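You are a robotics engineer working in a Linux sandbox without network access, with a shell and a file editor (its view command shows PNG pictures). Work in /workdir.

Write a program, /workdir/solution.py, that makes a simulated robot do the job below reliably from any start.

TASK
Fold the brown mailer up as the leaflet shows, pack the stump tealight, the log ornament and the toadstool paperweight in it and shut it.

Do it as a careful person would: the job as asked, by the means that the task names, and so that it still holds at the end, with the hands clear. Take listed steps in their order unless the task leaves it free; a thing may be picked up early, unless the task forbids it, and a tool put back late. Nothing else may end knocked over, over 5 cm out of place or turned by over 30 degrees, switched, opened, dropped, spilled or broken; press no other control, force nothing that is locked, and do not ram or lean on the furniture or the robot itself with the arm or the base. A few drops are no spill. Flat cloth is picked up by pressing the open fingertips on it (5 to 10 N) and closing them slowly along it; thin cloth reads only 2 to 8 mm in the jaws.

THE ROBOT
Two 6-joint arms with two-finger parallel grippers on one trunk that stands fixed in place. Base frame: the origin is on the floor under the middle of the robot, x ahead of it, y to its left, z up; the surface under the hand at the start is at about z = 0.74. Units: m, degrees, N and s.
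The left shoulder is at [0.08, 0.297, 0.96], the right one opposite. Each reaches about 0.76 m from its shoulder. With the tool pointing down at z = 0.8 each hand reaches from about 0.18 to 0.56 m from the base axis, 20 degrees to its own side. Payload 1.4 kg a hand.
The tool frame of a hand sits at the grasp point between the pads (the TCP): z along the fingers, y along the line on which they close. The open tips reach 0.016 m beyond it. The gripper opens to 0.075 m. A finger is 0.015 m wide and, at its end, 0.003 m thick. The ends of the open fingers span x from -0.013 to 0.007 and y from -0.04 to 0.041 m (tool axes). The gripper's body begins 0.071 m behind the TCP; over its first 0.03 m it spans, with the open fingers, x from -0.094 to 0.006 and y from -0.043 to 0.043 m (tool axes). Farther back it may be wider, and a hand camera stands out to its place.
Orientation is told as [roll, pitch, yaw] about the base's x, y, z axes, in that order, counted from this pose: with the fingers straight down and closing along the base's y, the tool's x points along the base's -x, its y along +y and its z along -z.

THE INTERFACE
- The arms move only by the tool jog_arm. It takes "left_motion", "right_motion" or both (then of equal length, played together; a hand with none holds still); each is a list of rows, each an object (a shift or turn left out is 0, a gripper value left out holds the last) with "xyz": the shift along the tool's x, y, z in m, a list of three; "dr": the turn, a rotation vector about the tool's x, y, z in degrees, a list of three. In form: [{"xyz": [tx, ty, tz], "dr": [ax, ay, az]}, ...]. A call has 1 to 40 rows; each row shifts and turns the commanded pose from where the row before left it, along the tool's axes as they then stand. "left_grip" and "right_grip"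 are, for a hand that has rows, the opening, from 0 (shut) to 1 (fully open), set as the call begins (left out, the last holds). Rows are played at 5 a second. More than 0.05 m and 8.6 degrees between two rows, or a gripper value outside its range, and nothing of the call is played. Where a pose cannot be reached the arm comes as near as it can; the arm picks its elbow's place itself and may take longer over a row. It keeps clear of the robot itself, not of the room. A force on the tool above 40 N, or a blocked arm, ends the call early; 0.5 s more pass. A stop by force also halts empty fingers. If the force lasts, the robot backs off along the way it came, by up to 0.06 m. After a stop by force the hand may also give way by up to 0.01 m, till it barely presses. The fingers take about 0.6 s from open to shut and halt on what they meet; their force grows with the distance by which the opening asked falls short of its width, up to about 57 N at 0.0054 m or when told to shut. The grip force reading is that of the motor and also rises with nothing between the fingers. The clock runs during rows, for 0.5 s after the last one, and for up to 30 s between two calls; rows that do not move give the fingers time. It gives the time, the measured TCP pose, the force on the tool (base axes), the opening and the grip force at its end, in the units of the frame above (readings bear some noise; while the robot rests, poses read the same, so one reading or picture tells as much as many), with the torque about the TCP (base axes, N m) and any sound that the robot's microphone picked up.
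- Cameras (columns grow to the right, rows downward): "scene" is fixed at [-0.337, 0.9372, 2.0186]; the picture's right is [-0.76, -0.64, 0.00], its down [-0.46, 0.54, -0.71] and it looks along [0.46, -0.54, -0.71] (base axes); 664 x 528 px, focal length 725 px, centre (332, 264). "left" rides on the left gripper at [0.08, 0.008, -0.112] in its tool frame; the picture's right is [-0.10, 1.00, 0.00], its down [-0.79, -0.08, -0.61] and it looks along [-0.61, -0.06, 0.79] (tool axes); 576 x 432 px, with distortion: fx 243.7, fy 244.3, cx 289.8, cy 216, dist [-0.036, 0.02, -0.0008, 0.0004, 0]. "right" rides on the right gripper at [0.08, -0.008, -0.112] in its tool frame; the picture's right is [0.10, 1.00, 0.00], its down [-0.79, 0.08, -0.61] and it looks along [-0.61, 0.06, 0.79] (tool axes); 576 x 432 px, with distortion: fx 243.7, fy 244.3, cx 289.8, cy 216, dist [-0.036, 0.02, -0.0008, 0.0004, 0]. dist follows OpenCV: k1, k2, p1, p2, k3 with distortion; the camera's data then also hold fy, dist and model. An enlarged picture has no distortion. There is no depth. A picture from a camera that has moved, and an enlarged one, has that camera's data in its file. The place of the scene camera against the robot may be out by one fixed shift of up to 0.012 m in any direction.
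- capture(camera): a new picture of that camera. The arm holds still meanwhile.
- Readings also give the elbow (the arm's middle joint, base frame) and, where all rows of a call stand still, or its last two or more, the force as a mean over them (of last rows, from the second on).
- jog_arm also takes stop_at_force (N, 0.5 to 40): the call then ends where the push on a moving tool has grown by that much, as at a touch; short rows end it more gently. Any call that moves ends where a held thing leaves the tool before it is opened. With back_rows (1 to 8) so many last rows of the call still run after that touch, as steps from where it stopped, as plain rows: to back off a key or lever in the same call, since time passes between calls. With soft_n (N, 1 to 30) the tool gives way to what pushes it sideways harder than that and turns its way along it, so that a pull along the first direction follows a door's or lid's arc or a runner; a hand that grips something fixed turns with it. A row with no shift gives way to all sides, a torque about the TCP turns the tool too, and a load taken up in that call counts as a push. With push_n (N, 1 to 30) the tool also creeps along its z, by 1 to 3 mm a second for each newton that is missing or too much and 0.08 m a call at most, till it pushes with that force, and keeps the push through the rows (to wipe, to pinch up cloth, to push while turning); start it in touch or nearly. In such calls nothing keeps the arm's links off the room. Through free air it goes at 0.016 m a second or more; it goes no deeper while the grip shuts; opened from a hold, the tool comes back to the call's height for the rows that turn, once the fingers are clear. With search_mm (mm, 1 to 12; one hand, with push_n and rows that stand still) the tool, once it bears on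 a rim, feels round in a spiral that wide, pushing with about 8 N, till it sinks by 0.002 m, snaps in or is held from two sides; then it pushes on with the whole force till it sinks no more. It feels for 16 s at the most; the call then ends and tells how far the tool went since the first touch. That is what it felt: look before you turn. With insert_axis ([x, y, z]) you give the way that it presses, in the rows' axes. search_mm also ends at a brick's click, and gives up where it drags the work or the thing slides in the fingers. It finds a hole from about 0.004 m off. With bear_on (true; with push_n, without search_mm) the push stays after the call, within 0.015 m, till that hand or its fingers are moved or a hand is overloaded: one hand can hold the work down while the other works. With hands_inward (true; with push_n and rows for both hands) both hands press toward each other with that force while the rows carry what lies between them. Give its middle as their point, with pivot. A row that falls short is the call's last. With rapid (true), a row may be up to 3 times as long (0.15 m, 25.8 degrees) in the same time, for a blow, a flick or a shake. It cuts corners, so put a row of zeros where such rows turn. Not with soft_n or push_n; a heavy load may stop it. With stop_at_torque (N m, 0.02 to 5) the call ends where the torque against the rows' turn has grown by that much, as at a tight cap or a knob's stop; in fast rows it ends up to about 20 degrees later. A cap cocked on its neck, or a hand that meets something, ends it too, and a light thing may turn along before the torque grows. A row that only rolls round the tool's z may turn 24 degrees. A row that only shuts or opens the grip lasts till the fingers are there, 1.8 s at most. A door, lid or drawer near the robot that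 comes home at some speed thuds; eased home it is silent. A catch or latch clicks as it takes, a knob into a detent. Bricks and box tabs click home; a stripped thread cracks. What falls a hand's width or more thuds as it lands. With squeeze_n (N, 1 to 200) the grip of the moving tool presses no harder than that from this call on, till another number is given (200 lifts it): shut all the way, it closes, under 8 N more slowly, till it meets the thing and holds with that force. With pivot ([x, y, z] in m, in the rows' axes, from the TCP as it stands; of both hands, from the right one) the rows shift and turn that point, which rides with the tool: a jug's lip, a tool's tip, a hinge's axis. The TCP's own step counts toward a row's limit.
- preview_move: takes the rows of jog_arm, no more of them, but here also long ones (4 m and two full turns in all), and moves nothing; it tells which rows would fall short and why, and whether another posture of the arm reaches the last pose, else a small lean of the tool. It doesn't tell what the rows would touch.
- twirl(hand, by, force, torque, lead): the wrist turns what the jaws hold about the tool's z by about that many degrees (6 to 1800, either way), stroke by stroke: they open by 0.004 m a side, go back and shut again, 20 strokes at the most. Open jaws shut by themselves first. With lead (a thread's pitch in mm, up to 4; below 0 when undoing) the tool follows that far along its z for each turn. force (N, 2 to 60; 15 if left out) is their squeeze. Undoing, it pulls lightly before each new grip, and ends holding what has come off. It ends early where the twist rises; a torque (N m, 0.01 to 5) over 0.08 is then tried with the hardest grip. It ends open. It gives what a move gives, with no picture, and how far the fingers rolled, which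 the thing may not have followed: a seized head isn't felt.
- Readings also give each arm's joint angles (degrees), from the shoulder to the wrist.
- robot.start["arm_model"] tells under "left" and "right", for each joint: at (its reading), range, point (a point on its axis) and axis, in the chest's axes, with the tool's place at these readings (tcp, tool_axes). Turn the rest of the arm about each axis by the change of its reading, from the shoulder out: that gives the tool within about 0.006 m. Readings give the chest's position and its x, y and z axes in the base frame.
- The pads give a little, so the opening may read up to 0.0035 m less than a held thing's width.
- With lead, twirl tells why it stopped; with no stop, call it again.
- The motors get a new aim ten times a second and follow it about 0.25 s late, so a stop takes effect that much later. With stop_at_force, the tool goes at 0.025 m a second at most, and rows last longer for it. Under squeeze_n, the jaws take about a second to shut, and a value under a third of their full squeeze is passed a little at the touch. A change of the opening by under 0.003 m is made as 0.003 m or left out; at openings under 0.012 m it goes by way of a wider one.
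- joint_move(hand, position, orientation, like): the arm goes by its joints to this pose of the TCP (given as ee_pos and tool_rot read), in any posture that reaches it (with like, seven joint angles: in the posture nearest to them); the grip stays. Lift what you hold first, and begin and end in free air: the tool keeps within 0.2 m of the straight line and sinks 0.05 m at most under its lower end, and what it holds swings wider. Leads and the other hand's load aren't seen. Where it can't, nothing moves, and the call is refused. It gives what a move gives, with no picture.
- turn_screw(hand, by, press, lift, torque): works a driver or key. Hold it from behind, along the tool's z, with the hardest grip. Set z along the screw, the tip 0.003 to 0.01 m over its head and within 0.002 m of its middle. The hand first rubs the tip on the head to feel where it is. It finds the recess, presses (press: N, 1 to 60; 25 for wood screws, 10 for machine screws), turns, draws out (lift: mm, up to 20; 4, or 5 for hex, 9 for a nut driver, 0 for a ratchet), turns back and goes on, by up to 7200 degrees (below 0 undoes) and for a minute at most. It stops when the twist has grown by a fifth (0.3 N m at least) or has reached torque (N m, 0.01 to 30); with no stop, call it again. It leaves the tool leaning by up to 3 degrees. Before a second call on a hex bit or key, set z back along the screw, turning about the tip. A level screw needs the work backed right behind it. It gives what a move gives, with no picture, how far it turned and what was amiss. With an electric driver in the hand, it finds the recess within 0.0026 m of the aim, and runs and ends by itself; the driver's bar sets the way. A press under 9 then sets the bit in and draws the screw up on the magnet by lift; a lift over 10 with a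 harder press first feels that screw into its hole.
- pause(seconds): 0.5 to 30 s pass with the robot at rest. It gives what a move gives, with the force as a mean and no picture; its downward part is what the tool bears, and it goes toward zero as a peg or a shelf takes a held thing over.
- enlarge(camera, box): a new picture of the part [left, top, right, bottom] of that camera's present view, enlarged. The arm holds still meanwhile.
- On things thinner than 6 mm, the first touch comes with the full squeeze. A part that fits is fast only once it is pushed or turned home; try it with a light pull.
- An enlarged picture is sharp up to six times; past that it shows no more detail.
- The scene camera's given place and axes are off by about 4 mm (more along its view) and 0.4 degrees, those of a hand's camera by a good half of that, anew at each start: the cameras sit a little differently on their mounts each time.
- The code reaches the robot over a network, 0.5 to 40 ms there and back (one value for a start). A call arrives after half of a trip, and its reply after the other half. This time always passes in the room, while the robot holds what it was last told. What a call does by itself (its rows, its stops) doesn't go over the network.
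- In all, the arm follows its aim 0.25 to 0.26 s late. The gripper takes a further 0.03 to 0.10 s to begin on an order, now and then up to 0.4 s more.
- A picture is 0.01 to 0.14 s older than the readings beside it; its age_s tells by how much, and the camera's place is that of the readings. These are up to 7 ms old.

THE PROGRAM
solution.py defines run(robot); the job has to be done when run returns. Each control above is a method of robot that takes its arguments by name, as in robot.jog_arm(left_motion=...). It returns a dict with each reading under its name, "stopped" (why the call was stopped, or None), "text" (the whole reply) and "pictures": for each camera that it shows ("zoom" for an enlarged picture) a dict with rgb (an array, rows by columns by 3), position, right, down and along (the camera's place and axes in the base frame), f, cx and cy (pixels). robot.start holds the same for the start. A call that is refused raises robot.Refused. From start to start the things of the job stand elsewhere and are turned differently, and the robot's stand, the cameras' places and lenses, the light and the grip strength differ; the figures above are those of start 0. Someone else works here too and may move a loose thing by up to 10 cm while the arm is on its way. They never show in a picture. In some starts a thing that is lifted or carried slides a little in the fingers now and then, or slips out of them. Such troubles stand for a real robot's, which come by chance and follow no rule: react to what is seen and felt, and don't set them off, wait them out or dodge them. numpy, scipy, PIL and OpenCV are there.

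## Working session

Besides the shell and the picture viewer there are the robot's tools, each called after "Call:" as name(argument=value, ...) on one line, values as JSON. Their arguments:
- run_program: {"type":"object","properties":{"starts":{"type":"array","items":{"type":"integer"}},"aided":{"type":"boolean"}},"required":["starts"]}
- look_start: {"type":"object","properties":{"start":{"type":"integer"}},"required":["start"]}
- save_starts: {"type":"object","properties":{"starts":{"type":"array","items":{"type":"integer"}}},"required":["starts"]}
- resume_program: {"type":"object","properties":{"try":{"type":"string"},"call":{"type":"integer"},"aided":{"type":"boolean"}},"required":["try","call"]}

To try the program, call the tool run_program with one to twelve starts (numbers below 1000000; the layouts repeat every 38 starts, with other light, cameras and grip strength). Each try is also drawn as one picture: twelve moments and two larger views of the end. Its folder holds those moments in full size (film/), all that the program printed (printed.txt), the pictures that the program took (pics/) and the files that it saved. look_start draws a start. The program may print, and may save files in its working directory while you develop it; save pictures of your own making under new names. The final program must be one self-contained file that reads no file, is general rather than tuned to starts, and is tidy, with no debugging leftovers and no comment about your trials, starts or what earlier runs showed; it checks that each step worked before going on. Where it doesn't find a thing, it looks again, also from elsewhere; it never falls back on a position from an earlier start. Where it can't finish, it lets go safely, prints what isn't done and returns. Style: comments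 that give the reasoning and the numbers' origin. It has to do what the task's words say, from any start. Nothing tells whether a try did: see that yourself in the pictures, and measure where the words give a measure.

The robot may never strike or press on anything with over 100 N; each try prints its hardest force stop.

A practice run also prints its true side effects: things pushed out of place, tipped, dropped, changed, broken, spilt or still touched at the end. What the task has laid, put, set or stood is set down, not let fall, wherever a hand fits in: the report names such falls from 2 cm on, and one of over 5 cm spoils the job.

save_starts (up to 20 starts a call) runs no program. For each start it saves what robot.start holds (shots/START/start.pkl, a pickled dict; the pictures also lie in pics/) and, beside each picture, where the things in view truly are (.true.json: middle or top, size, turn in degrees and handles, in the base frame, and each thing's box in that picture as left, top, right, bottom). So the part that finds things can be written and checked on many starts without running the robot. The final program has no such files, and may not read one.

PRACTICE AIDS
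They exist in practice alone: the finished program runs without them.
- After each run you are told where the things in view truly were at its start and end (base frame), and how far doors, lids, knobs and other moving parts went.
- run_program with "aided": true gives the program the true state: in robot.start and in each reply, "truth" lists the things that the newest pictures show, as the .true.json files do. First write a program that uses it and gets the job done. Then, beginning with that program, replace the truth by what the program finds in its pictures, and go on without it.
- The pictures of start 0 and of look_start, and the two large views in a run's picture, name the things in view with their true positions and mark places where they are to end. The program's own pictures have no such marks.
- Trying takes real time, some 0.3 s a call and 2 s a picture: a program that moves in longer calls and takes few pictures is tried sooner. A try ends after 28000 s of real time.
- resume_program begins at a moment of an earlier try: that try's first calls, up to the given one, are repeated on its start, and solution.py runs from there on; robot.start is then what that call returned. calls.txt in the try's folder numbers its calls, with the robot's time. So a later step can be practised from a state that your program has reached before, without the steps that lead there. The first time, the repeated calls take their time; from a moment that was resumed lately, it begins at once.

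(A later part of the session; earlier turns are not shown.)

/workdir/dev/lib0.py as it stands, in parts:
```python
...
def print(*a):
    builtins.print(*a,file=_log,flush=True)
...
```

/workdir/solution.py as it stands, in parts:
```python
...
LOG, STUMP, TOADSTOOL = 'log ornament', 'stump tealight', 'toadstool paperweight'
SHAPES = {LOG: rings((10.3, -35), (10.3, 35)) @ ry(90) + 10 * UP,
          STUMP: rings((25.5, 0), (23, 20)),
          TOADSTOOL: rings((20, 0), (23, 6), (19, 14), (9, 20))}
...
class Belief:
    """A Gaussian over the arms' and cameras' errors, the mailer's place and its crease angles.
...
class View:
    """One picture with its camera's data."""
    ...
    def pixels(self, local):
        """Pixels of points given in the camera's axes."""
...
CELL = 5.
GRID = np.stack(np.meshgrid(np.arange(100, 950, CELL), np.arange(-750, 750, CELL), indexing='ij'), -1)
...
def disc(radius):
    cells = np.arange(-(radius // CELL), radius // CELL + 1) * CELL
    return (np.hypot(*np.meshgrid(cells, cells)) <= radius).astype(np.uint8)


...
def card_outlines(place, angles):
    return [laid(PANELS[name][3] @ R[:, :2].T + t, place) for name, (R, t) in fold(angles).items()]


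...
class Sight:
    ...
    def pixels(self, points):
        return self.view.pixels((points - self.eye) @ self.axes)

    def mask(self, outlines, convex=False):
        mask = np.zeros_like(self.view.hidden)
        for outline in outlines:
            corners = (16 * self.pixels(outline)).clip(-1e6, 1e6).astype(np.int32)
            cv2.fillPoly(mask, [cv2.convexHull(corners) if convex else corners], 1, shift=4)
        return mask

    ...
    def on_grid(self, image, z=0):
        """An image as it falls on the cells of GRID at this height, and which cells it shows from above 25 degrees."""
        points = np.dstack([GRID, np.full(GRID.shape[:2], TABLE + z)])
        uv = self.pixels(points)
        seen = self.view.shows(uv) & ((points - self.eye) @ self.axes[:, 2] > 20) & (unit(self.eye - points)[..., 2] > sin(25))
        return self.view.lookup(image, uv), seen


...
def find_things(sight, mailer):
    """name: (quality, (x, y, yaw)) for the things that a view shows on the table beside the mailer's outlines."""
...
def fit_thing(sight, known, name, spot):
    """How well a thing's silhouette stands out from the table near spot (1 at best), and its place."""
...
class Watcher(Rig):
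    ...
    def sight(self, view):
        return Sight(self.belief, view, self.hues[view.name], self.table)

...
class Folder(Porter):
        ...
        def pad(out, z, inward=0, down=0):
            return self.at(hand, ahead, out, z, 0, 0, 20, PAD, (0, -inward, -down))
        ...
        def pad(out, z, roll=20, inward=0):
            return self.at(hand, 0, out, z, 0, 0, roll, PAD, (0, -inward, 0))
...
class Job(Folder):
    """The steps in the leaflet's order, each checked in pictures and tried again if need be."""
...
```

```bash
cd /workdir && cat src/d_motion.py; cat mont.py; cat runs/069_start1044/pics/028_scene.json; cat runs/069_start1044/pics/029_left.json; cat build.sh; cat dev/x0.py
```

```text
# ---------------------------------------------------------------------- motion

class Failed(Exception):
    """A step that could not be done."""


class Missed(Exception):
    """An attempt that went wrong on the way: a move was stopped, or the fingers are empty."""


# Degrees by which each joint gives way to 1 N m, servo and structure together.
GIVE = np.array([.7, .75, .7, 4.3, 4.5, 5.5])
# Points of the hand in the tool frame. The tips touch a surface about 2 mm before their nominal 16.
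TIP = np.array([0., 0., 18.])


def lifted(pose, height):
    return pose[0] + height * UP, pose[1]


def pressing(hand, pose, point, force):
    """The command under which the soft arm stands at pose while this point of the tool exerts force."""
    p, R = pose
    solution = joints(hand, p, R)
    if solution is None:
        return pose
    contact = p + R @ point
    for give, pivot, axis in list(zip(GIVE, *solution[1:]))[::-1]:
        Q = turn(axis * give * (axis @ cross(contact - pivot, force)) / 1000)
        p, R = pivot + Q @ (p - pivot), Q @ R
    return p, R


class Rig:
    """The robot, commanded in true poses."""

    def __init__(self, robot):
        self.robot, self.reply = robot, robot.start
        self.belief = Belief()
        self.scene0 = robot.start['pictures']['scene']
        self.rng = np.random.default_rng(0)
        self.command = {hand: tool_reading(self.reply, hand) for hand in HANDS}    # the robot keeps this between calls
        self.goal = {hand: self.pose(hand) for hand in HANDS}
        self.trim = {hand: np.zeros(3) for hand in HANDS}
        self.clicks, self.last_moved = 0, HANDS

    def pose(self, hand):
        return self.belief.true_pose(hand, *tool_reading(self.reply, hand))

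    def force(self, hand):
        return np.array(self.reply.get(hand + '_mean force', self.reply[hand + '_contact_force']))

    def opening(self, hand):
        return self.reply[hand + '_width'] * 1000

    def move(self, paths, step=40, swing=8, grip=None, rest=0, **options):
        """Take the hands through their lists of poses, in step with each other. step and swing are the
        mm and degrees of a row, which lasts 0.2 s; grip gives openings in mm."""
        grip = grip or {}
        hands = self.last_moved = [hand for hand in HANDS if hand in paths or hand in grip]
        if grip:
            options.setdefault('squeeze_n', 200)        # lifts the limit of an earlier call
        dense = {hand: [self.goal[hand]] for hand in hands}
        for k in range(max([len(path) for path in paths.values()], default=0)):
            legs = {hand: (dense[hand][-1], paths[hand][k] if k < len(paths.get(hand, ())) else dense[hand][-1])
                    for hand in hands}
            count = max(max(np.linalg.norm(b[0] - a[0]) / step, np.linalg.norm(turn_vector(a[1].T @ b[1])) / swing)
                        for a, b in legs.values())
            count = max(1, int(np.ceil(count - .01)))
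            for hand, (a, b) in legs.items():
                dense[hand] += [blend(a, b, (i + 1) / count) for i in range(count)]
        rows = {}
        for hand in hands:
            rows[hand] = self.rows(hand, dense[hand], hand in paths) + [{'xyz': [0, 0, 0]}] * rest
            rows[hand] = rows[hand] or [{'xyz': [0, 0, 0]}]
        for first in range(0, len(rows[hands[0]]), 40):
            call = {hand + '_motion': rows[hand][first:first + 40] for hand in hands}
            call.update({hand + '_grip': width / 75 for hand, width in grip.items()})
            self.reply = self.robot.jog_arm(**call, **options)
            self.clicks += self.reply['text'].partition('heard:')[2].count('click')
            if self.reply['stopped'] or 'out of reach' in self.reply['text']:
                self.settle(*hands)
                raise Missed

    def rows(self, hand, poses, moving):
        """Rows through the poses after the first. What the belief has changed since the last call,
        and with it the reading that belongs to the first pose, is spread over them."""
        if not moving:
            return [{'xyz': [0, 0, 0]}] * (len(poses) - 1)
        readings = [self.belief.read_pose(hand, p + self.trim[hand], R) for p, R in poses]
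        p, R = self.command[hand]
        shift, twist = p - readings[0][0], turn_vector(R @ readings[0][1].T)
        rows = []
        for k, (q, Q) in enumerate(readings[1:], 1):
            left = max(0, 1 - k / min(len(poses) - 1, 6))
            q, Q = q + left * shift, turn(left * twist) @ Q
            move, spin = R.T @ (q - p), turn_vector(R.T @ Q)
            # A row may not exceed 50 mm or 8.6 degrees; what is cut off goes into the next.
            move, spin = move * min(1, 49 / (np.linalg.norm(move) + 1e-9)), spin * min(1, 8.55 / (np.linalg.norm(spin) + 1e-9))
            rows.append({'xyz': (move / 1000).tolist(), 'dr': spin.tolist()})
            p, R = p + R @ move, R @ turn(spin)
        self.command[hand], self.goal[hand] = (p, R), poses[-1]
        return rows

    def settle(self, *hands):
        """Command the hands to where they stand. That takes their loads off, and after a stop it is
        the only way to know the commanded poses again, from which all rows count."""
        for hand in hands:
            self.command[hand], self.goal[hand] = tool_reading(self.reply, hand), self.pose(hand)
            self.relax(hand)
            with suppress(self.robot.Refused):
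                self.reply = self.robot.joint_move(hand=hand, position=list(self.reply[hand + '_ee_pos']),
                                                   orientation=list(self.reply[hand + '_tool_rot']))

    def steer(self, hand, pose, tip, force, tolerance=3., reach=30., tries=2, others=None, **options):
        """Bring a point of the tool to its place in pose while it exerts about this force. Friction in
        the joints and the creases leaves it up to 25 mm behind; it then aims that much farther, up to
        reach. Returns by how much it still misses."""
        (W, _), mirror = self.bench(), np.array([1, SIDE[hand], 1])
        tip, command = mirror * tip, pressing(hand, pose, mirror * tip, W @ (mirror * force))
        paths = {hand: [command], **(others or {})}
        for attempt in range(tries + 1):
            self.move(paths, **options)
            p, R = self.pose(hand)
            miss = pose[0] + pose[1] @ tip - p - R @ tip
            if np.linalg.norm(miss) < tolerance or attempt == tries:
                return np.linalg.norm(miss)
            self.trim[hand] = (self.trim[hand] + miss).clip(-reach, reach)
            paths, options = {hand: [command]}, {}

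    def pinch(self, hand, squeeze, least, most, rest=5):
        """Shut the fingers and make sure, by their opening in mm, that they hold what they should."""
        self.move({}, grip={hand: 0}, rest=rest, squeeze_n=squeeze)
        if not least < self.opening(hand) < most:
            raise Missed

    def relax(self, *hands):
        """Drop what steer has added, over the first rows of the next move."""
        for hand in hands:
            self.trim[hand] = np.zeros(3)

    def look(self, camera, box=None):
        if box is None:
            picture = self.robot.capture(camera=camera)['pictures'][camera]
        else:
            picture = self.robot.enlarge(camera=camera, box=box)['pictures']['zoom']
        return View(camera, picture, self.reply)

    def scene_box(self, centre, radius):
        """The part of the scene picture that holds a ball around centre."""
        view = View('scene', self.scene0, self.reply)
        c, R, _ = self.belief.camera(view, self.belief.x)
        local = (centre - c) @ R
        half = np.minimum(view.focal[0] * radius / local[2] * np.array([view.width / view.height, 1]), view.centre)
        middle = np.clip(view.pixels(local), half, 2 * view.centre - half)
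        return [int(k) for k in (*(middle - half), *(middle + half))]

    def observe(self, view, jitter=1., need=.45):
        """Update the belief from a view, if that bears out enough of the outline. Returns that share."""
        belief = self.belief
        belief.reset(belief.at['jitter'], 0, jitter * np.array([.3, .3, .3, .07, .07, .07]) * (.2 if view.name == 'scene' else 1))
        x = lock_on(belief, view, belief.x.copy(), self.rng)
        fit = fit_outline(belief, view, x, (10, 7, 5, 4, 3, 3))
        if fit is None:
            return 0
        x, P, support = fit
        share = np.mean(support > .2)
        if share >= need:
            belief.x, belief.P = x, P
        return share

    def place(self, point, R=None):
        """A point, or a pose, of the mailer's frame in the base frame."""
        M, origin = self.belief.frame()
        point = M @ np.asarray(point, float) + origin
        return point if R is None else (point, M @ R)

    def bench(self):
        """The mailer's frame, turned by quarters to lie nearest to the base frame."""
        M, origin = self.belief.frame()
        return M @ rz(-90 * round(self.belief.x[self.belief.at['mailer']][2] / 90)), origin

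    def at(self, hand, ahead, out, z, yaw=0, lean=0, roll=0, tip=TIP, force=None):
        """A pose at the mailer, told alike for both hands: ahead is away from the robot and out toward
        the hand's own side. yaw turns the fins inward, roll swings the tips inward. tip is the point of
        the tool that goes to the place, its y outward; force (ahead, out, up) is what it exerts there."""
        W, origin = self.bench()
        mirror = np.array([1, SIDE[hand], 1])
        R = W @ attitude(-SIDE[hand] * yaw, lean, -SIDE[hand] * roll)
        pose = origin + W @ (mirror * (ahead, out, z)) - R @ (mirror * tip), R
        return pose if force is None else pressing(hand, pose, mirror * tip, W @ (mirror * force))

    def spot(self, hand, tip=TIP):
        """Where a point of the tool is, as (ahead, out, z)."""
        (W, origin), (p, R) = self.bench(), self.pose(hand)
        mirror = np.array([1, SIDE[hand], 1])
        return mirror * (W.T @ (p + R @ (mirror * tip) - origin))
import sys,cv2,numpy as np,glob
# usage: mont.py run cols gain scale pics...
def mont(files,cols,gain=1,scale=1,out='v/a.png'):
    t=[]
    for f in files:
        im=cv2.imread(f); im=(255*np.clip(im/255.*gain,0,1)**0.8).astype(np.uint8)
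        im=cv2.resize(im,(int(664*scale),int(528*scale)),interpolation=cv2.INTER_AREA)
        cv2.putText(im,f.split('/')[-1][:-4],(4,16),0,.5,(0,255,255),1); t.append(im)
    while len(t)%cols: t.append(t[0]*0)
    cv2.imwrite(out,np.vstack([np.hstack(t[k:k+cols]) for k in range(0,len(t),cols)]))
if __name__=='__main__':
    run=sorted(glob.glob('runs/*'))[-1] if sys.argv[1]=='last' else glob.glob('runs/'+sys.argv[1]+'*')[0]
    fs=[]
    for p in sys.argv[5:]: fs+=sorted(f for f in glob.glob(run+'/'+(p if '/' in p else 'pics/'+p)+'*.png') if '/000_' not in f or p.startswith('000'))
    mont(fs,int(sys.argv[2]),float(sys.argv[3]),float(sys.argv[4]))
{"position": [0.0998, -0.5939, 1.3451], "right": [0.9537, -0.3007, 0.0], "down": [-0.179, -0.5677, -0.8035], "along": [0.2416, 0.7664, -0.5953], "f": 584.8, "cx": 332.0, "cy": 264.0, "age_s": 0.046}{"position": [0.3065, 0.3814, 1.0597], "right": [0.9653, 0.2532, 0.0643], "down": [0.1149, -0.6327, 0.7659], "along": [0.2346, -0.7319, -0.6399], "f": 243.7, "cx": 289.8, "cy": 216.0, "fy": 244.3, "dist": [-0.036, 0.02, -0.0008, 0.0004, 0], "model": "radial", "age_s": 0.037}#!/bin/bash
# usage: build.sh devfile...   (no argument: the final program)
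cd /workdir; cat src/*.py > solution.py; if [ $# -gt 0 ]; then cat dev/x0.py >> solution.py; for f in "$@"; do cat dev/$f.py >> solution.py; done; fi; python3 -m py_compile solution.py


# ---- development helpers
import builtins, pickle, time, sys, traceback
np.set_printoptions(precision=1, suppress=True, linewidth=200)
_log = open('log.txt', 'w')
_states = open('states.pkl', 'wb') if _log.name == 'log.txt' else None
def log(*a): builtins.print(*a, file=_log, flush=True)
TN = {'front wall': 'front', 'back wall': 'back', 'lid': 'lid', 'tuck flap': 'tuck'}
for _a, _e in (('right', '+'), ('left', '-')):
    TN.update({_a + ' front ear': 'front ear' + _e, _a + ' back ear': 'back ear' + _e, _a + ' outer wall': 'outer' + _e, _a + ' wall top': 'top' + _e, _a + ' inner wall': 'inner' + _e, _a + ' wing': 'wing' + _e, _a + ' lid wing': 'wing' + _e})
def true_angles(r):
    d = {TN.get(t['name'][13:], t['name']): t['now'] for t in r.get('truth', []) if 'now' in t}
    m = true_mailer(r)
    return d if m is None else {**d, 'base': m[3]}
def true_mailer(r):
    for t in r.get('truth', []):
        if t['name'] == 'brown mailer': return np.array([t['centre'][0] * 1000, t['centre'][1] * 1000, t['yaw'], t['tilt']])
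def true_things(r): return {t['name']: np.r_[np.array(t['centre']) * 1000, t['yaw'], t['tilt']] for t in r.get('truth', []) if t['name'] in SHAPES}
def abbr(k): return k.replace('front ear', 'fe').replace('back ear', 'be').replace('outer', 'o').replace('inner', 'i').replace('top', 't').replace('wing', 'w').replace('front', 'F').replace('back', 'B')
def short(d, lim=1.5): return ' '.join('%s%d' % (abbr(k) + ':', round(d[k])) for k in CREASES if k in d and abs(d[k]) > lim)
def ints(a): return '-' if a is None else '(' + ','.join('%d' % round(k) for k in a) + ')'
STATE = None; UNTIL = None
class Spy:
    def __init__(s, robot): s.robot = robot; s.n = 0; s.start = s.last = {**robot.start, 'pictures': {'scene': None, **robot.start.get('pictures', {})}}; s.Refused = robot.Refused; s.angles = {}; s.things = {}
    def __getattr__(s, name):
        def call(**kw):
            r = getattr(s.robot, name)(**kw); s.n += 1; s.last = r; s.angles.update(true_angles(r)); s.things.update(true_things(r))
            odd = [l for l in r['text'].split('\n') if l and not l.startswith(('time', 'left_', 'right_', 'chest', 'stops so far', 'left joints allow', 'right joints allow'))]
            if odd and name not in ('capture', 'enlarge'): log('!! #%d' % s.n, name, len(kw.get('left_motion', kw.get('right_motion', ()))), ' | '.join(odd)[:300])
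            return r
        return call
class Lab(Job):
    step = 0
    def __init__(s, robot):
        super().__init__(Spy(robot))
        if STATE: s.restore()
    def state(s):
        return pickle.dumps({**{k: v for k, v in s.__dict__.items() if k not in ('robot', 'reply', 'last_fit', 'belief')}, 'call': s.robot.n, 'belief': s.belief.__dict__, 'scene0': {**s.scene0, 'rgb': s.scene0['rgb'].shape}})
    def mark(s, name):
        log('MARK', name, s.robot.n, '%.0fs' % s.reply['time']); open('mark_%s.pkl' % name, 'wb').write(s.state())
    def restore(s):
        import zlib, base64
        d = pickle.loads(zlib.decompress(base64.b64decode(STATE))); s.belief.__dict__.update(d.pop('belief')); s.robot.n = d.pop('call'); s.__dict__.update(d)
        s.scene0['rgb'] = np.zeros(s.scene0['rgb'], np.uint8)
    def move(s, paths, *a, **kw):
        f = sys._getframe(1)
        while f.f_code.co_name in ('steer', 'pinch', '<lambda>', 'brace'): f = f.f_back
        for h, w in paths.items():
            m = min(joint_margin(h, *p) for p in w)
            if m < 0: log('   MARGIN', f.f_code.co_name, h, round(m), [None if joints(h, *p) is None else ints(joints(h, *p)[0]) for p in w if joint_margin(h, *p) == m][:1])
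        pickle.dump((s.robot.n, s.state()), _states); _states.flush()
        try: super().move(paths, *a, **kw)
        finally: s.say(f.f_code.co_name + ':%d' % s.robot.n, list(paths) or list(kw.get('grip', ())))
    def say(s, tag, hands=()):
        r = s.reply; o = ['  %.0fs' % r['time'], tag]; W, og = s.bench()
        for h in hands:
            m = np.array([1, SIDE[h], 1]); p, R = s.goal[h]
            o += [h[0].upper(), ints(m * (W.T @ (p + R @ TIP - og))) + '>' + ints(s.spot(h)), 'F' + ints(-m * (W.T @ s.force(h))), 'w%.1f' % s.opening(h)]
        log(*o, '|', short(true_angles(r)), ints(true_mailer(r)), *[k[0] + ints(v) for k, v in true_things(r).items() if 'take' in tag or 'pack' in tag or 'park' in tag or 'set_down' in tag])
    def shot(s, u=0, v=0, z=20, radius=130):
        return s.look('scene', s.scene_box(s.place((u, v, z)), radius))
    def look(s, camera, box=None):
        v = super().look(camera, box); v.call = s.robot.n
        pickle.dump(dict(view={**{k: x for k, x in v.__dict__.items() if k not in ('warmth', 'hue')}, 'rgb': cv2.imencode('.png', v.rgb)[1]}, state=s.state(), angles=dict(s.robot.angles), things=dict(s.robot.things),
                         reply={k: x for k, x in s.robot.last.items() if k != 'pictures'}), open('view%03d.pkl' % s.robot.n, 'wb'))
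        return v
    def observe(s, view, *a, **kw):
        sh = super().observe(view, *a, **kw); s.shares = getattr(s, 'shares', '')[-80:] + ' %.2f' % sh
        return sh
    def calibrate(s):
        super().calibrate(); log('CAL', s.shares, ints(s.mailer), ints(true_mailer(s.robot.start)), s.hues)
    def plan_stations(s):
        super().plan_stations(); log('PLAN', s.first, s.second, 'foot', s.rear_at(np.arange(-300, 301, 100)), 'table y', s.table[:, 1].min(), s.table[:, 1].max(), {k[0]: (ints(v), s.hand_for[k][0], ints(s.robot.things.get(k))) for k, v in s.things.items()})
    def measure(s, *d, **kw):
        s.shares = ''; m0 = s.mailer; n = s.robot.n + 1; views, share = super().measure(*d, **kw); tr = s.robot.angles; a = s.belief.angles()
        log('SEE', n, s.shares, 'card%d' % (100 * share), ints(s.mailer), 'moved', ints(s.mailer - m0), ' '.join('%s=%d/%s' % (abbr(k), round(a[k]), round(tr[k]) if k in tr else '?') for k in dict.fromkeys(k for g in d for k in np.atleast_1d(g))),
            '| err', short({k: v - tr[k] for k, v in a.items() if k in tr}, 5.5))
        return views, share
    def achieve(s, what, action, *a, **kw):
        def act(k): log('TRY', what, k, s.robot.n); action(k)
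        super().achieve(what, act, *a, **kw)
    def withdraw(s): log('!! WITHDRAW', [f.name + ':%d' % f.lineno for f in traceback.extract_tb(sys.exc_info()[2])][-4:]); super().withdraw()
    def park(s, name, zone): log('PARK', name, ints(s.things[name])); super().park(name, zone)
    def pack(s, name): log('PACK', name, ints(s.things[name])); super().pack(name)
    def search(s, name): log('!! SEARCH', name); return super().search(name)
def run(robot):
    s = Lab(robot); s.STEPS = list(Job.STEPS)
    try:
        for k in range(s.step, len(s.STEPS)):
            s.step = k; s.mark(s.STEPS[k])
            if s.STEPS[k] == UNTIL: return
            getattr(s, s.STEPS[k])()
        s.shot(0, 0, 50, 120); log('DONE', s.robot.n, '%.0fs' % s.reply['time'], short(s.robot.angles))
    except Failed as e: s.withdraw(); log('FAILED', e); print('FAILED', e)
    except Exception: log('CRASH', traceback.format_exc()); print('CRASH')
```

```bash
cd /workdir && python3 mont.py 069_start1044 3 1.3 0.75 028_scene 029_left 030_right 033_left 037_left 041_left 040_scene 053_left 057_left && echo ok
```

```text
ok
```

View /workdir/v/a.png

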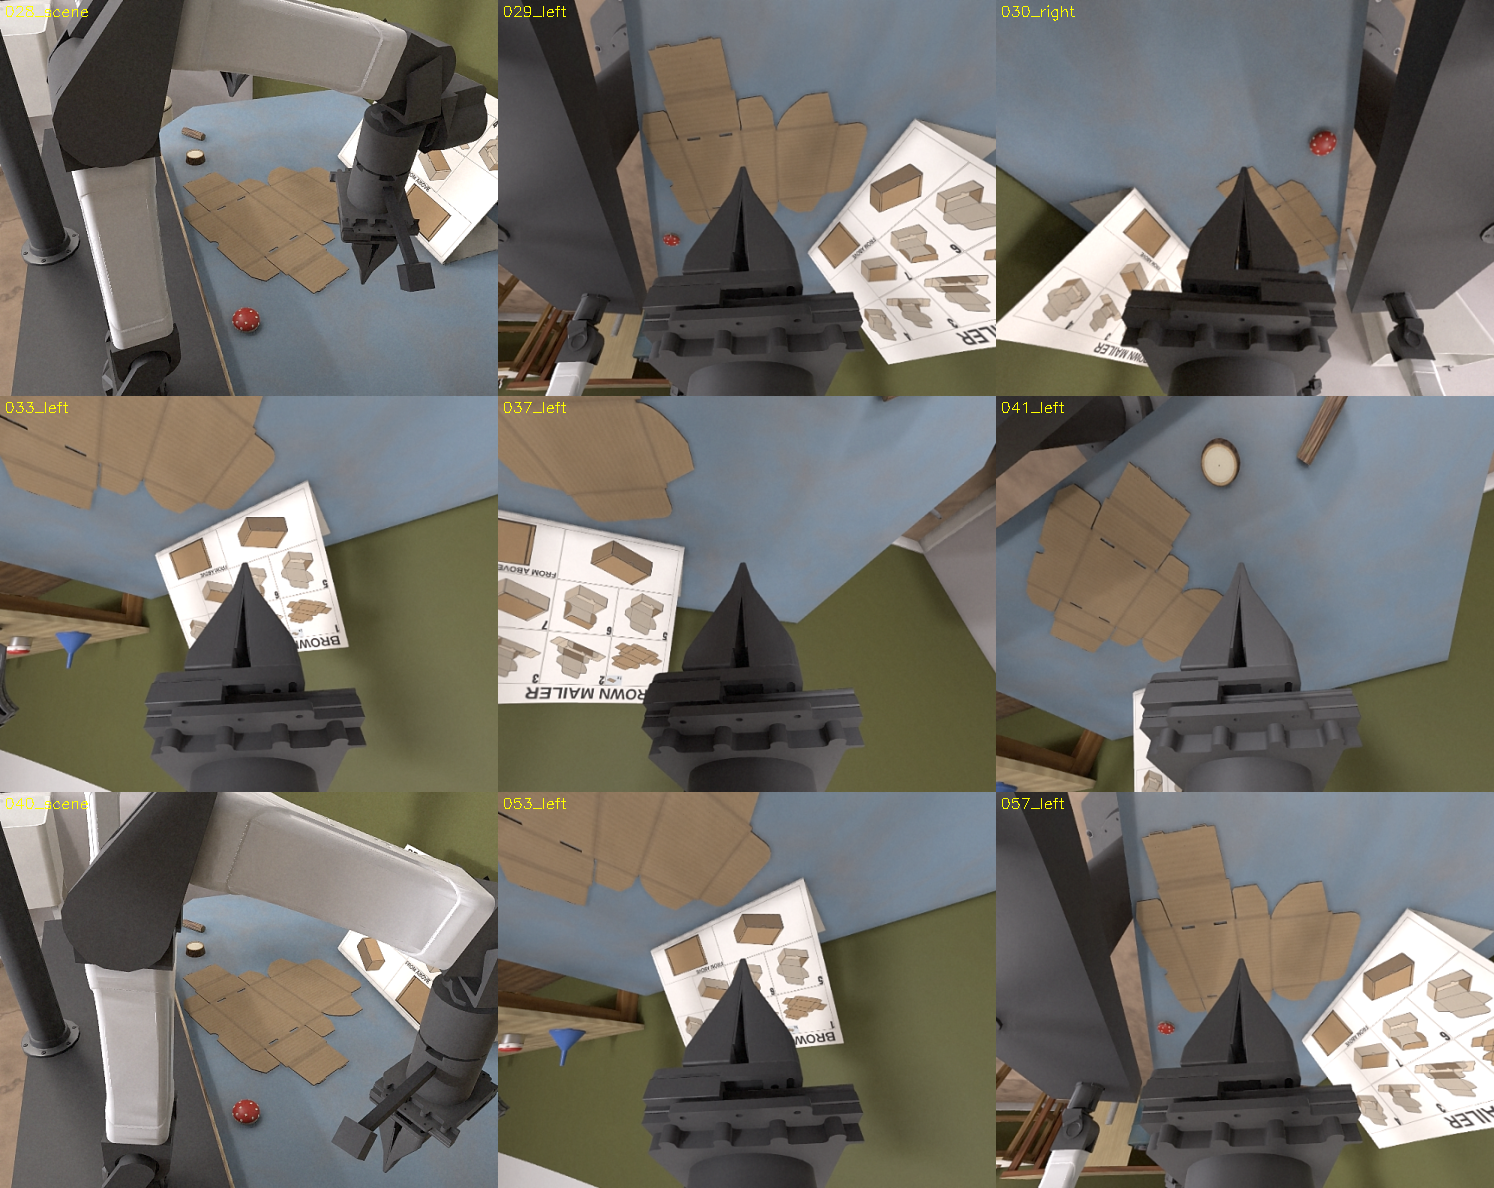

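```bash
cd /workdir
cat dev/none.py; ./build.sh none; cat vw.py | head -30; cat t16.py | head -40
```

```text
"""vw.py RUN n... : overlays the outline before (red) and after (green) the update on saved views -> v/a.png"""
import sys,glob,pickle
for f in sorted(glob.glob('/workdir/src/*.py')): exec(open(f).read())
exec(open('/workdir/dev/x0.py').read().replace("_log = open('log.txt', 'w')","_log = sys.stdout"))
def load(path):
    d=pickle.load(open(path,'rb')); v=View.__new__(View); v.__dict__.update(d['view']); c=v.rgb.astype(np.float32); v.warmth=c[...,0]-c[...,2]
    sm=cv2.GaussianBlur(c,(0,0),1.5)+4; v.hue=np.log(sm[...,0]/sm[...,2]); b=Belief(); b.x,b.P=d['x'].copy(),d['P'].copy(); return v,b,d
def rig(b):
    s=Job.__new__(Job); s.belief=b; s.rng=np.random.default_rng(0); return s
def draw(v,b,xs,gain=1.3):
    im=(255*np.clip(v.rgb/255.*gain,0,1)**.8).astype(np.uint8)[...,::-1].copy()
    for x,col in xs:
        for u in Outline(b,v,x).uv: cv2.circle(im,(int(u[0]*4),int(u[1]*4)),4,col,-1,cv2.LINE_AA,2)
    return cv2.resize(im,(600,int(600*im.shape[0]/im.shape[1])),interpolation=cv2.INTER_AREA)
def sheet(ims,cols=3,out='/workdir/v/a.png'):
    H=max(i.shape[0] for i in ims); ims=[np.pad(i,((0,H-i.shape[0]),(0,0),(0,0))) for i in ims]
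    while len(ims)%cols: ims.append(ims[0]*0)
    cv2.imwrite(out,np.vstack([np.hstack(ims[k:k+cols]) for k in range(0,len(ims),cols)]))
if __name__=='__main__':
    run=glob.glob('/workdir/runs/'+sys.argv[1]+'*')[0]; ims=[]
    for n in sys.argv[2:]:
        v,b,d=load('%s/view%03d.pkl'%(run,int(n))); x0=b.x.copy(); s=rig(b); sh=s.observe(v)
        print(n,'%.2f'%sh,b.x[b.at['mailer']],short(b.angles()),'| true',true_mailer(d['reply']),short(true_angles(d['reply'])))
        ims.append(draw(v,b,[(x0,(0,0,255)),(s.last_fit[3],(0,255,0))]))
    sheet(ims,min(3,len(ims)))
exec(open('dry.py').read())
from multiprocessing import Pool
def best(name,place,hand):
    pts=hand_points(OPENING[name]); b=-99
    for way in (place[2], place[2] + 180) if name == LOG else range(0, 360, 20):
        for lean in (15, 0, 30, -15, 45, -30):
            for roll in (0, -8, 8, -16, 16, -24, 24) if name == LOG else (0,):
                pose=low_pose(place,attitude(way,lean,roll),OPENING[name])
                b=max(b,Porter.room(hand,(pose,lifted(pose,70)),pts))
                if b>0: return b
    return b
def row(x):
    o='%3d '%x
    for y in range(0,621,30):
        r=best(STUMP,(x,y,0),'left'); n=sum(best(LOG,(x,y,a),'left')<-5 for a in range(0,180,20))
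        o+=('.' if r>0 else 'o' if r>-5 else 'X')+(str(n) if n else ' ')+' '
    return o
with Pool(8) as p: print('    '+''.join('%-3d'%(y//10) for y in range(0,621,30))); print('\n'.join(p.map(row,range(180,761,20))))
P=[]
for k in range(38):
    d={}
    for f in glob.glob('shots/%d/pics/*.true.json'%k):
        J=json.load(open(f)); J=J if isinstance(J,list) else J.get('things',J)
        for t in J:
            if t['name'] in SHAPES: d[t['name'][:3]]=(round(t['centre'][0]*1000),round(t['centre'][1]*1000))
    P+=[(v,n,k) for n,v in d.items()]
print(len(P),sorted(P)[:10],sorted(P)[-10:],sorted(P,key=lambda p:abs(p[0][1]))[:6],sorted(P,key=lambda p:abs(p[0][1]))[-6:])
```

Call:
run_program(starts=[1044], aided=true)

```text
start 1044: the program ran to its end; ended at 44 s after 64 calls; force stops 0; side effects: none; picture: runs/070_start1044/film.png
truly, at the start (base frame, m): brown mailer middle [0.336, 0.093, 0.741], turned -68.0 degrees; stump tealight middle [0.264, 0.384, 0.75], turned 44.0 degrees; brown mailer inside top [0.34, 0.095, 0.743], turned -68.0 degrees; log ornament middle [0.285, 0.51, 0.75], turned -51.0 degrees; toadstool paperweight middle [0.238, -0.149, 0.75], turned 179.0 degrees; brown mailer front wall middle [0.259, 0.062, 0.741], turned to -0.0 degrees (shut 90.0, open 0.0); brown mailer right front ear middle [0.302, -0.043, 0.741], turned to -0.0 degrees (shut 90.0, open 0.0); brown mailer right outer wall middle [0.382, -0.021, 0.741], turned to -0.0 degrees (shut 90.0, open 0.0); brown mailer left front ear middle [0.217, 0.168, 0.741], turned to -0.0 degrees (shut 90.0, open 0.0); brown mailer right wall top middle [0.394, -0.051, 0.741], turned to 0.0 degrees (shut 90.0, open 0.0); brown mailer back wall middle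 [0.414, 0.125, 0.741], turned to -0.0 degrees (shut 90.0, open 0.0); brown mailer left outer wall middle [0.29, 0.207, 0.741], turned to -0.0 degrees (shut 90.0, open 0.0); brown mailer right inner wall middle [0.406, -0.081, 0.741], turned to 0.0 degrees (shut 90.0, open 0.0); brown mailer right back ear middle [0.455, 0.019, 0.741], turned to 0.0 degrees (shut 90.0, open 0.0); brown mailer left wall top middle [0.278, 0.238, 0.741], turned to 0.0 degrees (shut 90.0, open 0.0); brown mailer left back ear middle [0.37, 0.229, 0.741], turned to 0.0 degrees (shut 90.0, open 0.0)
truly, at the end (base frame, m): brown mailer middle [0.336, 0.093, 0.741], turned -68.0 degrees; stump tealight middle [0.264, 0.384, 0.75], turned 44.0 degrees; brown mailer inside top [0.34, 0.095, 0.743], turned -68.0 degrees; log ornament middle [0.285, 0.51, 0.75], turned -51.0 degrees; toadstool paperweight middle [0.238, -0.149, 0.75], turned 179.0 degrees; brown mailer left back ear middle [0.37, 0.229, 0.741], turned to 0.0 degrees (shut 90.0, open 0.0); brown mailer left inner wall middle [0.266, 0.268, 0.741], turned to 0.0 degrees (shut 90.0, open 0.0); brown mailer left wall top middle [0.278, 0.238, 0.741], turned to 0.0 degrees (shut 90.0, open 0.0); brown mailer left outer wall middle [0.29, 0.207, 0.741], turned to -0.0 degrees (shut 90.0, open 0.0); brown mailer left lid wing middle [0.451, 0.251, 0.741], turned to 0.0 degrees (shut 90.0, open 0.0); brown mailer left front ear middle [0.217, 0.168, 0.741], turned to -0.0 degrees (shut 90.0, open 0.0); brown mailer back wall middle [0.414, 0.125, 0.741], turned to -0.0 degrees (shut 90.0, open 0.0); brown mailer lid middle [0.489, 0.155, 0.741], turned to -0.0 degrees (shut 90.0, open 0.0); brown mailer right inner wall middle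 [0.406, -0.081, 0.741], turned to 0.0 degrees (shut 90.0, open 0.0); brown mailer front wall middle [0.259, 0.062, 0.741], turned to -0.0 degrees (shut 90.0, open 0.0); brown mailer right wall top middle [0.394, -0.051, 0.741], turned to 0.0 degrees (shut 90.0, open 0.0)
truly, parts that move: brown mailer front wall turns from 90 (shut) to 0 (open) degrees: -0 at the start, -0 to -0 on the way, -0 at the end; brown mailer right front ear turns from 90 (shut) to 0 (open) degrees: -0 at the start, -0 to -0 on the way, -0 at the end; brown mailer right outer wall turns from 90 (shut) to 0 (open) degrees: -0 at the start, -0 to -0 on the way, -0 at the end; brown mailer left front ear turns from 90 (shut) to 0 (open) degrees: -0 at the start, -0 to -0 on the way, -0 at the end; brown mailer right wall top turns from 90 (shut) to 0 (open) degrees: 0 at the start, 0 to 0 on the way, 0 at the end; brown mailer back wall turns from 90 (shut) to 0 (open) degrees: -0 at the start, -0 to -0 on the way, -0 at the end; brown mailer left outer wall turns from 90 (shut) to 0 (open) degrees: -0 at the start, -0 to -0 on the way, -0 at the end; brown mailer right inner wall turns from 90 (shut) to 0 (open) degrees: 0 at the start, 0 to 0 on the way, 0 at the end
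FAILED find the log ornament
```

```bash
cd /workdir && cp final_068.py solution.py; cat runs/070_start1044/log.txt | grep -v "go_to" | cut -c1-260; cat dry.py | head -30; cat > t20.py <<'E'
import sys,glob,pickle
for f in sorted(glob.glob('/workdir/src/*.py')): exec(open(f).read())
np.set_printoptions(precision=2,suppress=True,linewidth=200)
def load(path):
    d=pickle.load(open(path,'rb')); v=View.__new__(View); v.__dict__.update(d['view']); v.rgb=cv2.imdecode(v.rgb,1)
    c=v.rgb.astype(np.float32); v.warmth=c[...,0]-c[...,2]; sm=cv2.GaussianBlur(c,(0,0),1.5)+4; v.hue=np.log(sm[...,0]/sm[...,2])
    st=pickle.loads(d['state']); s=Job.__new__(Job); s.belief=Belief(); s.belief.__dict__.update(st.pop('belief')); s.__dict__.update(st); return v,s,d
if __name__=='__main__':
    run=glob.glob('runs/'+sys.argv[1]+'*')[0]; _,s,d=load(sorted(glob.glob(run+'/view*.pkl'))[-1]); print(s.hues,s.things,d['things'])
    ims=[]
    for n in sys.argv[2:]:
        v,_,_=load('%s/view%03d.pkl'%(run,int(n))); g=s.sight(v); out=card_outlines(s.mailer,{})
        ev=g.evidence.copy(); F=find_things(g,out); print(n,v.name,{k[:3]:(round(q,2),p) for k,(q,p) in F.items()})
        known=g.valid&(cv2.dilate(g.mask(out),np.ones((7,7)))==0)
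        t=d['things'][LOG]; print('   fit at truth',{k[:3]:fit_thing(g,known,k,t[:2]) for k in SHAPES})
        e,seen=g.on_grid(g.evidence,10); core,around=(cv2.filter2D(e*seen,-1,k/k.sum()) for k in (disc(8),disc(55)-np.pad(disc(45),2)))
        i,j=np.round((t[:2]-GRID[0,0])/CELL).astype(int); print('   core',core[i-4:i+5,j-4:j+5].max(),'around',around[i,j],'seen',seen[i,j])
        u=g.pixels(np.r_[t[:2],750.]).astype(int); x0,y0=max(0,u[0]-50),max(0,u[1]-40)
        crop=lambda im:cv2.resize(im[y0:y0+80,x0:x0+100],(400,320),interpolation=cv2.INTER_NEAREST)
        ims.append(np.vstack([crop(np.clip(v.rgb[...,::-1]*1.5,0,255).astype(np.uint8)),crop(cv2.cvtColor((127+120*ev).astype(np.uint8),cv2.COLOR_GRAY2BGR))]))
    cv2.imwrite('v/a.png',np.hstack(ims))
E
python3 t20.py 070 26 30 38 39
```

```text
MARK set_up 0 0s
CAL  0.73 0.87 0.79 0.67 0.87 0.86 0.81 0.75 0.76 0.64 0.84 0.81 0.84 0.82 (329,93,-68) (336,93,-68,0) {'scene': np.float32(0.5215326), 'left': np.float32(0.51443636), 'right': np.float32(0.5436964)}
!! SEARCH log ornament
!! WITHDRAW ['run:2199', 'set_up:2037', 'explore:1057']
  39s withdraw:58 L (76,179,212)>(76,179,212) F(0,0,0) w16.0 |  (336,93,-68,0)
  40s withdraw:59 L (76,179,213)>(76,179,212) F(1,0,0) w16.0 |  (336,93,-68,0)
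  41s withdraw:60 L (76,179,213)>(76,179,212) F(0,0,0) w16.0 |  (336,93,-68,0)
  43s withdraw:62 R (-138,353,212)>(-138,354,212) F(0,0,0) w16.0 |  (336,93,-68,0)
  44s withdraw:63 R (-138,353,212)>(-138,354,212) F(1,-1,0) w16.0 |  (336,93,-68,0)
  44s withdraw:64 R (-138,353,212)>(-138,354,212) F(0,0,0) w16.0 |  (336,93,-68,0)
FAILED find the log ornament
"""Dry run: an exact robot; reports joint margins and clearances of every move."""
import sys,glob,builtins,json
exec(open('/workdir/col.py').read().split("if __name__")[0])
for f in sorted(glob.glob('/workdir/src/*.py'))[1:]: exec(open(f).read())
def ints(a): return '-' if a is None else '(' + ','.join('%d' % round(k) for k in a) + ')'
def panel_pieces(b):
    return {n:(np.c_[PANELS[n][3],np.zeros(len(PANELS[n][3]))]@R.T+t,1.5) for n,(R,t,_) in b.panels(b.x).items()}
class Dry(Job):
    lim=dict(joint=3,card=3,table=15,chest=20,arms=40,things=5); skip=(); cards=True
    def __init__(s,x,y,yaw,angles={},things={},edge=200,foot=700):
        s.belief=b=Belief(); b.x[:]=0; b.x[b.at['mailer']]=x,y,yaw; s.set(angles); s.things={k:np.array(v,float) for k,v in things.items()}
        s.goal={h:(np.array([300,400*SIDE[h],950.]),attitude(0)) for h in HANDS}; s.w={h:0 for h in HANDS}; s.t=0; s.n=0; s.trim={h:np.zeros(3) for h in HANDS}
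        s.reply={'time':0,'stopped':None,'text':''}; s.robot=s; s.clicks=0; s.lost=set(); s.packed=set(); s.held=s.taken=None
        s.table=np.pad(rim(np.array([(edge,-540),(900,-540),(900,650),(edge,650)],float),20)[0],((0,0),(0,1)),constant_values=TABLE)
        s.rear=np.where(abs(GRID[0,:,1])<180,foot,900.)
    def set(s,angles):
        for k,v in angles.items(): s.belief.x[s.belief.index(k)]=v
    def pose(s,h): return s.goal[h]
    def opening(s,h): return s.w[h] or 6
    def force(s,h): return np.zeros(3)
    def look(s,*a): s.t+=.1
    def measure(s,*a,**k): return [],1
    def settle(s,*h): pass
    def note_things(s,v): return list(s.things)
    def pinch(s,h,sq,lo,hi,rest=5): s.w[h]=(lo+hi)/2; s.t+=.7+.2*rest; s.clicks+=lo==6
    def still_holding(s,n): pass
    lid_height=0; seated={0}
    def take(s,name,g): s.held=name; return super().take(name,g)
    def move(s,paths,step=40,swing=8,grip=None,rest=0,**o):
        s.w.update(grip or {}); s.clicks+=o.get("squeeze_n")==10; rep={}; s.t+=.7+.2*rest
{'scene': np.float32(0.5215326), 'left': np.float32(0.51443636), 'right': np.float32(0.5436964)} {'toadstool paperweight': array([ 232.8, -147.4,    0. ]), 'stump tealight': array([259.6, 389.8,   0. ])} {'stump tealight': array([264., 384., 750.,  44.,   0.]), 'log ornament': array([285., 510., 750., -51.,   0.]), 'toadstool paperweight': array([ 238., -149.,  750.,  179.,    0.])}
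26 scene {'toa': (np.float32(0.86), array([ 232.8, -147.4,    0. ])), 'stu': (np.float32(0.78), array([259.6, 389.8,   0. ]))}
   fit at truth {'log': (0, array([279.4, 521.2, 120. ])), 'stu': (0, array([291.4, 530.8,   0. ])), 'toa': (0, array([290.6, 522.8,   0. ]))}
   core 1.0 around -0.5080645 seen True
30 scene {'toa': (np.float32(0.86), array([ 232.8, -147.4,    0. ])), 'stu': (np.float32(0.77), array([259.6, 389.8,   0. ]))}
   fit at truth {'log': (0, array([285., 510.,   0.])), 'stu': (0, array([291.4, 516.4,   0. ])), 'toa': (0, array([291.4, 510. ,   0. ]))}
   core 0.0 around -0.17741935 seen False
38 scene {'toa': (np.float32(0.87), array([ 232.8, -147.4,    0. ]))}
   fit at truth {'log': (0, array([285., 510.,   0.])), 'stu': (0, array([285., 510.,   0.])), 'toa': (0, array([285., 510.,   0.]))}
   core 0.0 around -3.0735447e-19 seen False
39 left {'stu': (np.float32(0.79), array([258.2, 385.8,   0. ]))}
   fit at truth {'log': (0, array([278.6, 512.4, 129.5])), 'stu': (np.float32(0.31998107), array([285., 510.,   0.])), 'toa': (np.float32(0.34733838), array([282.6, 512.4,   0. ]))}
   core 1.0 around -0.7258064 seen True
```

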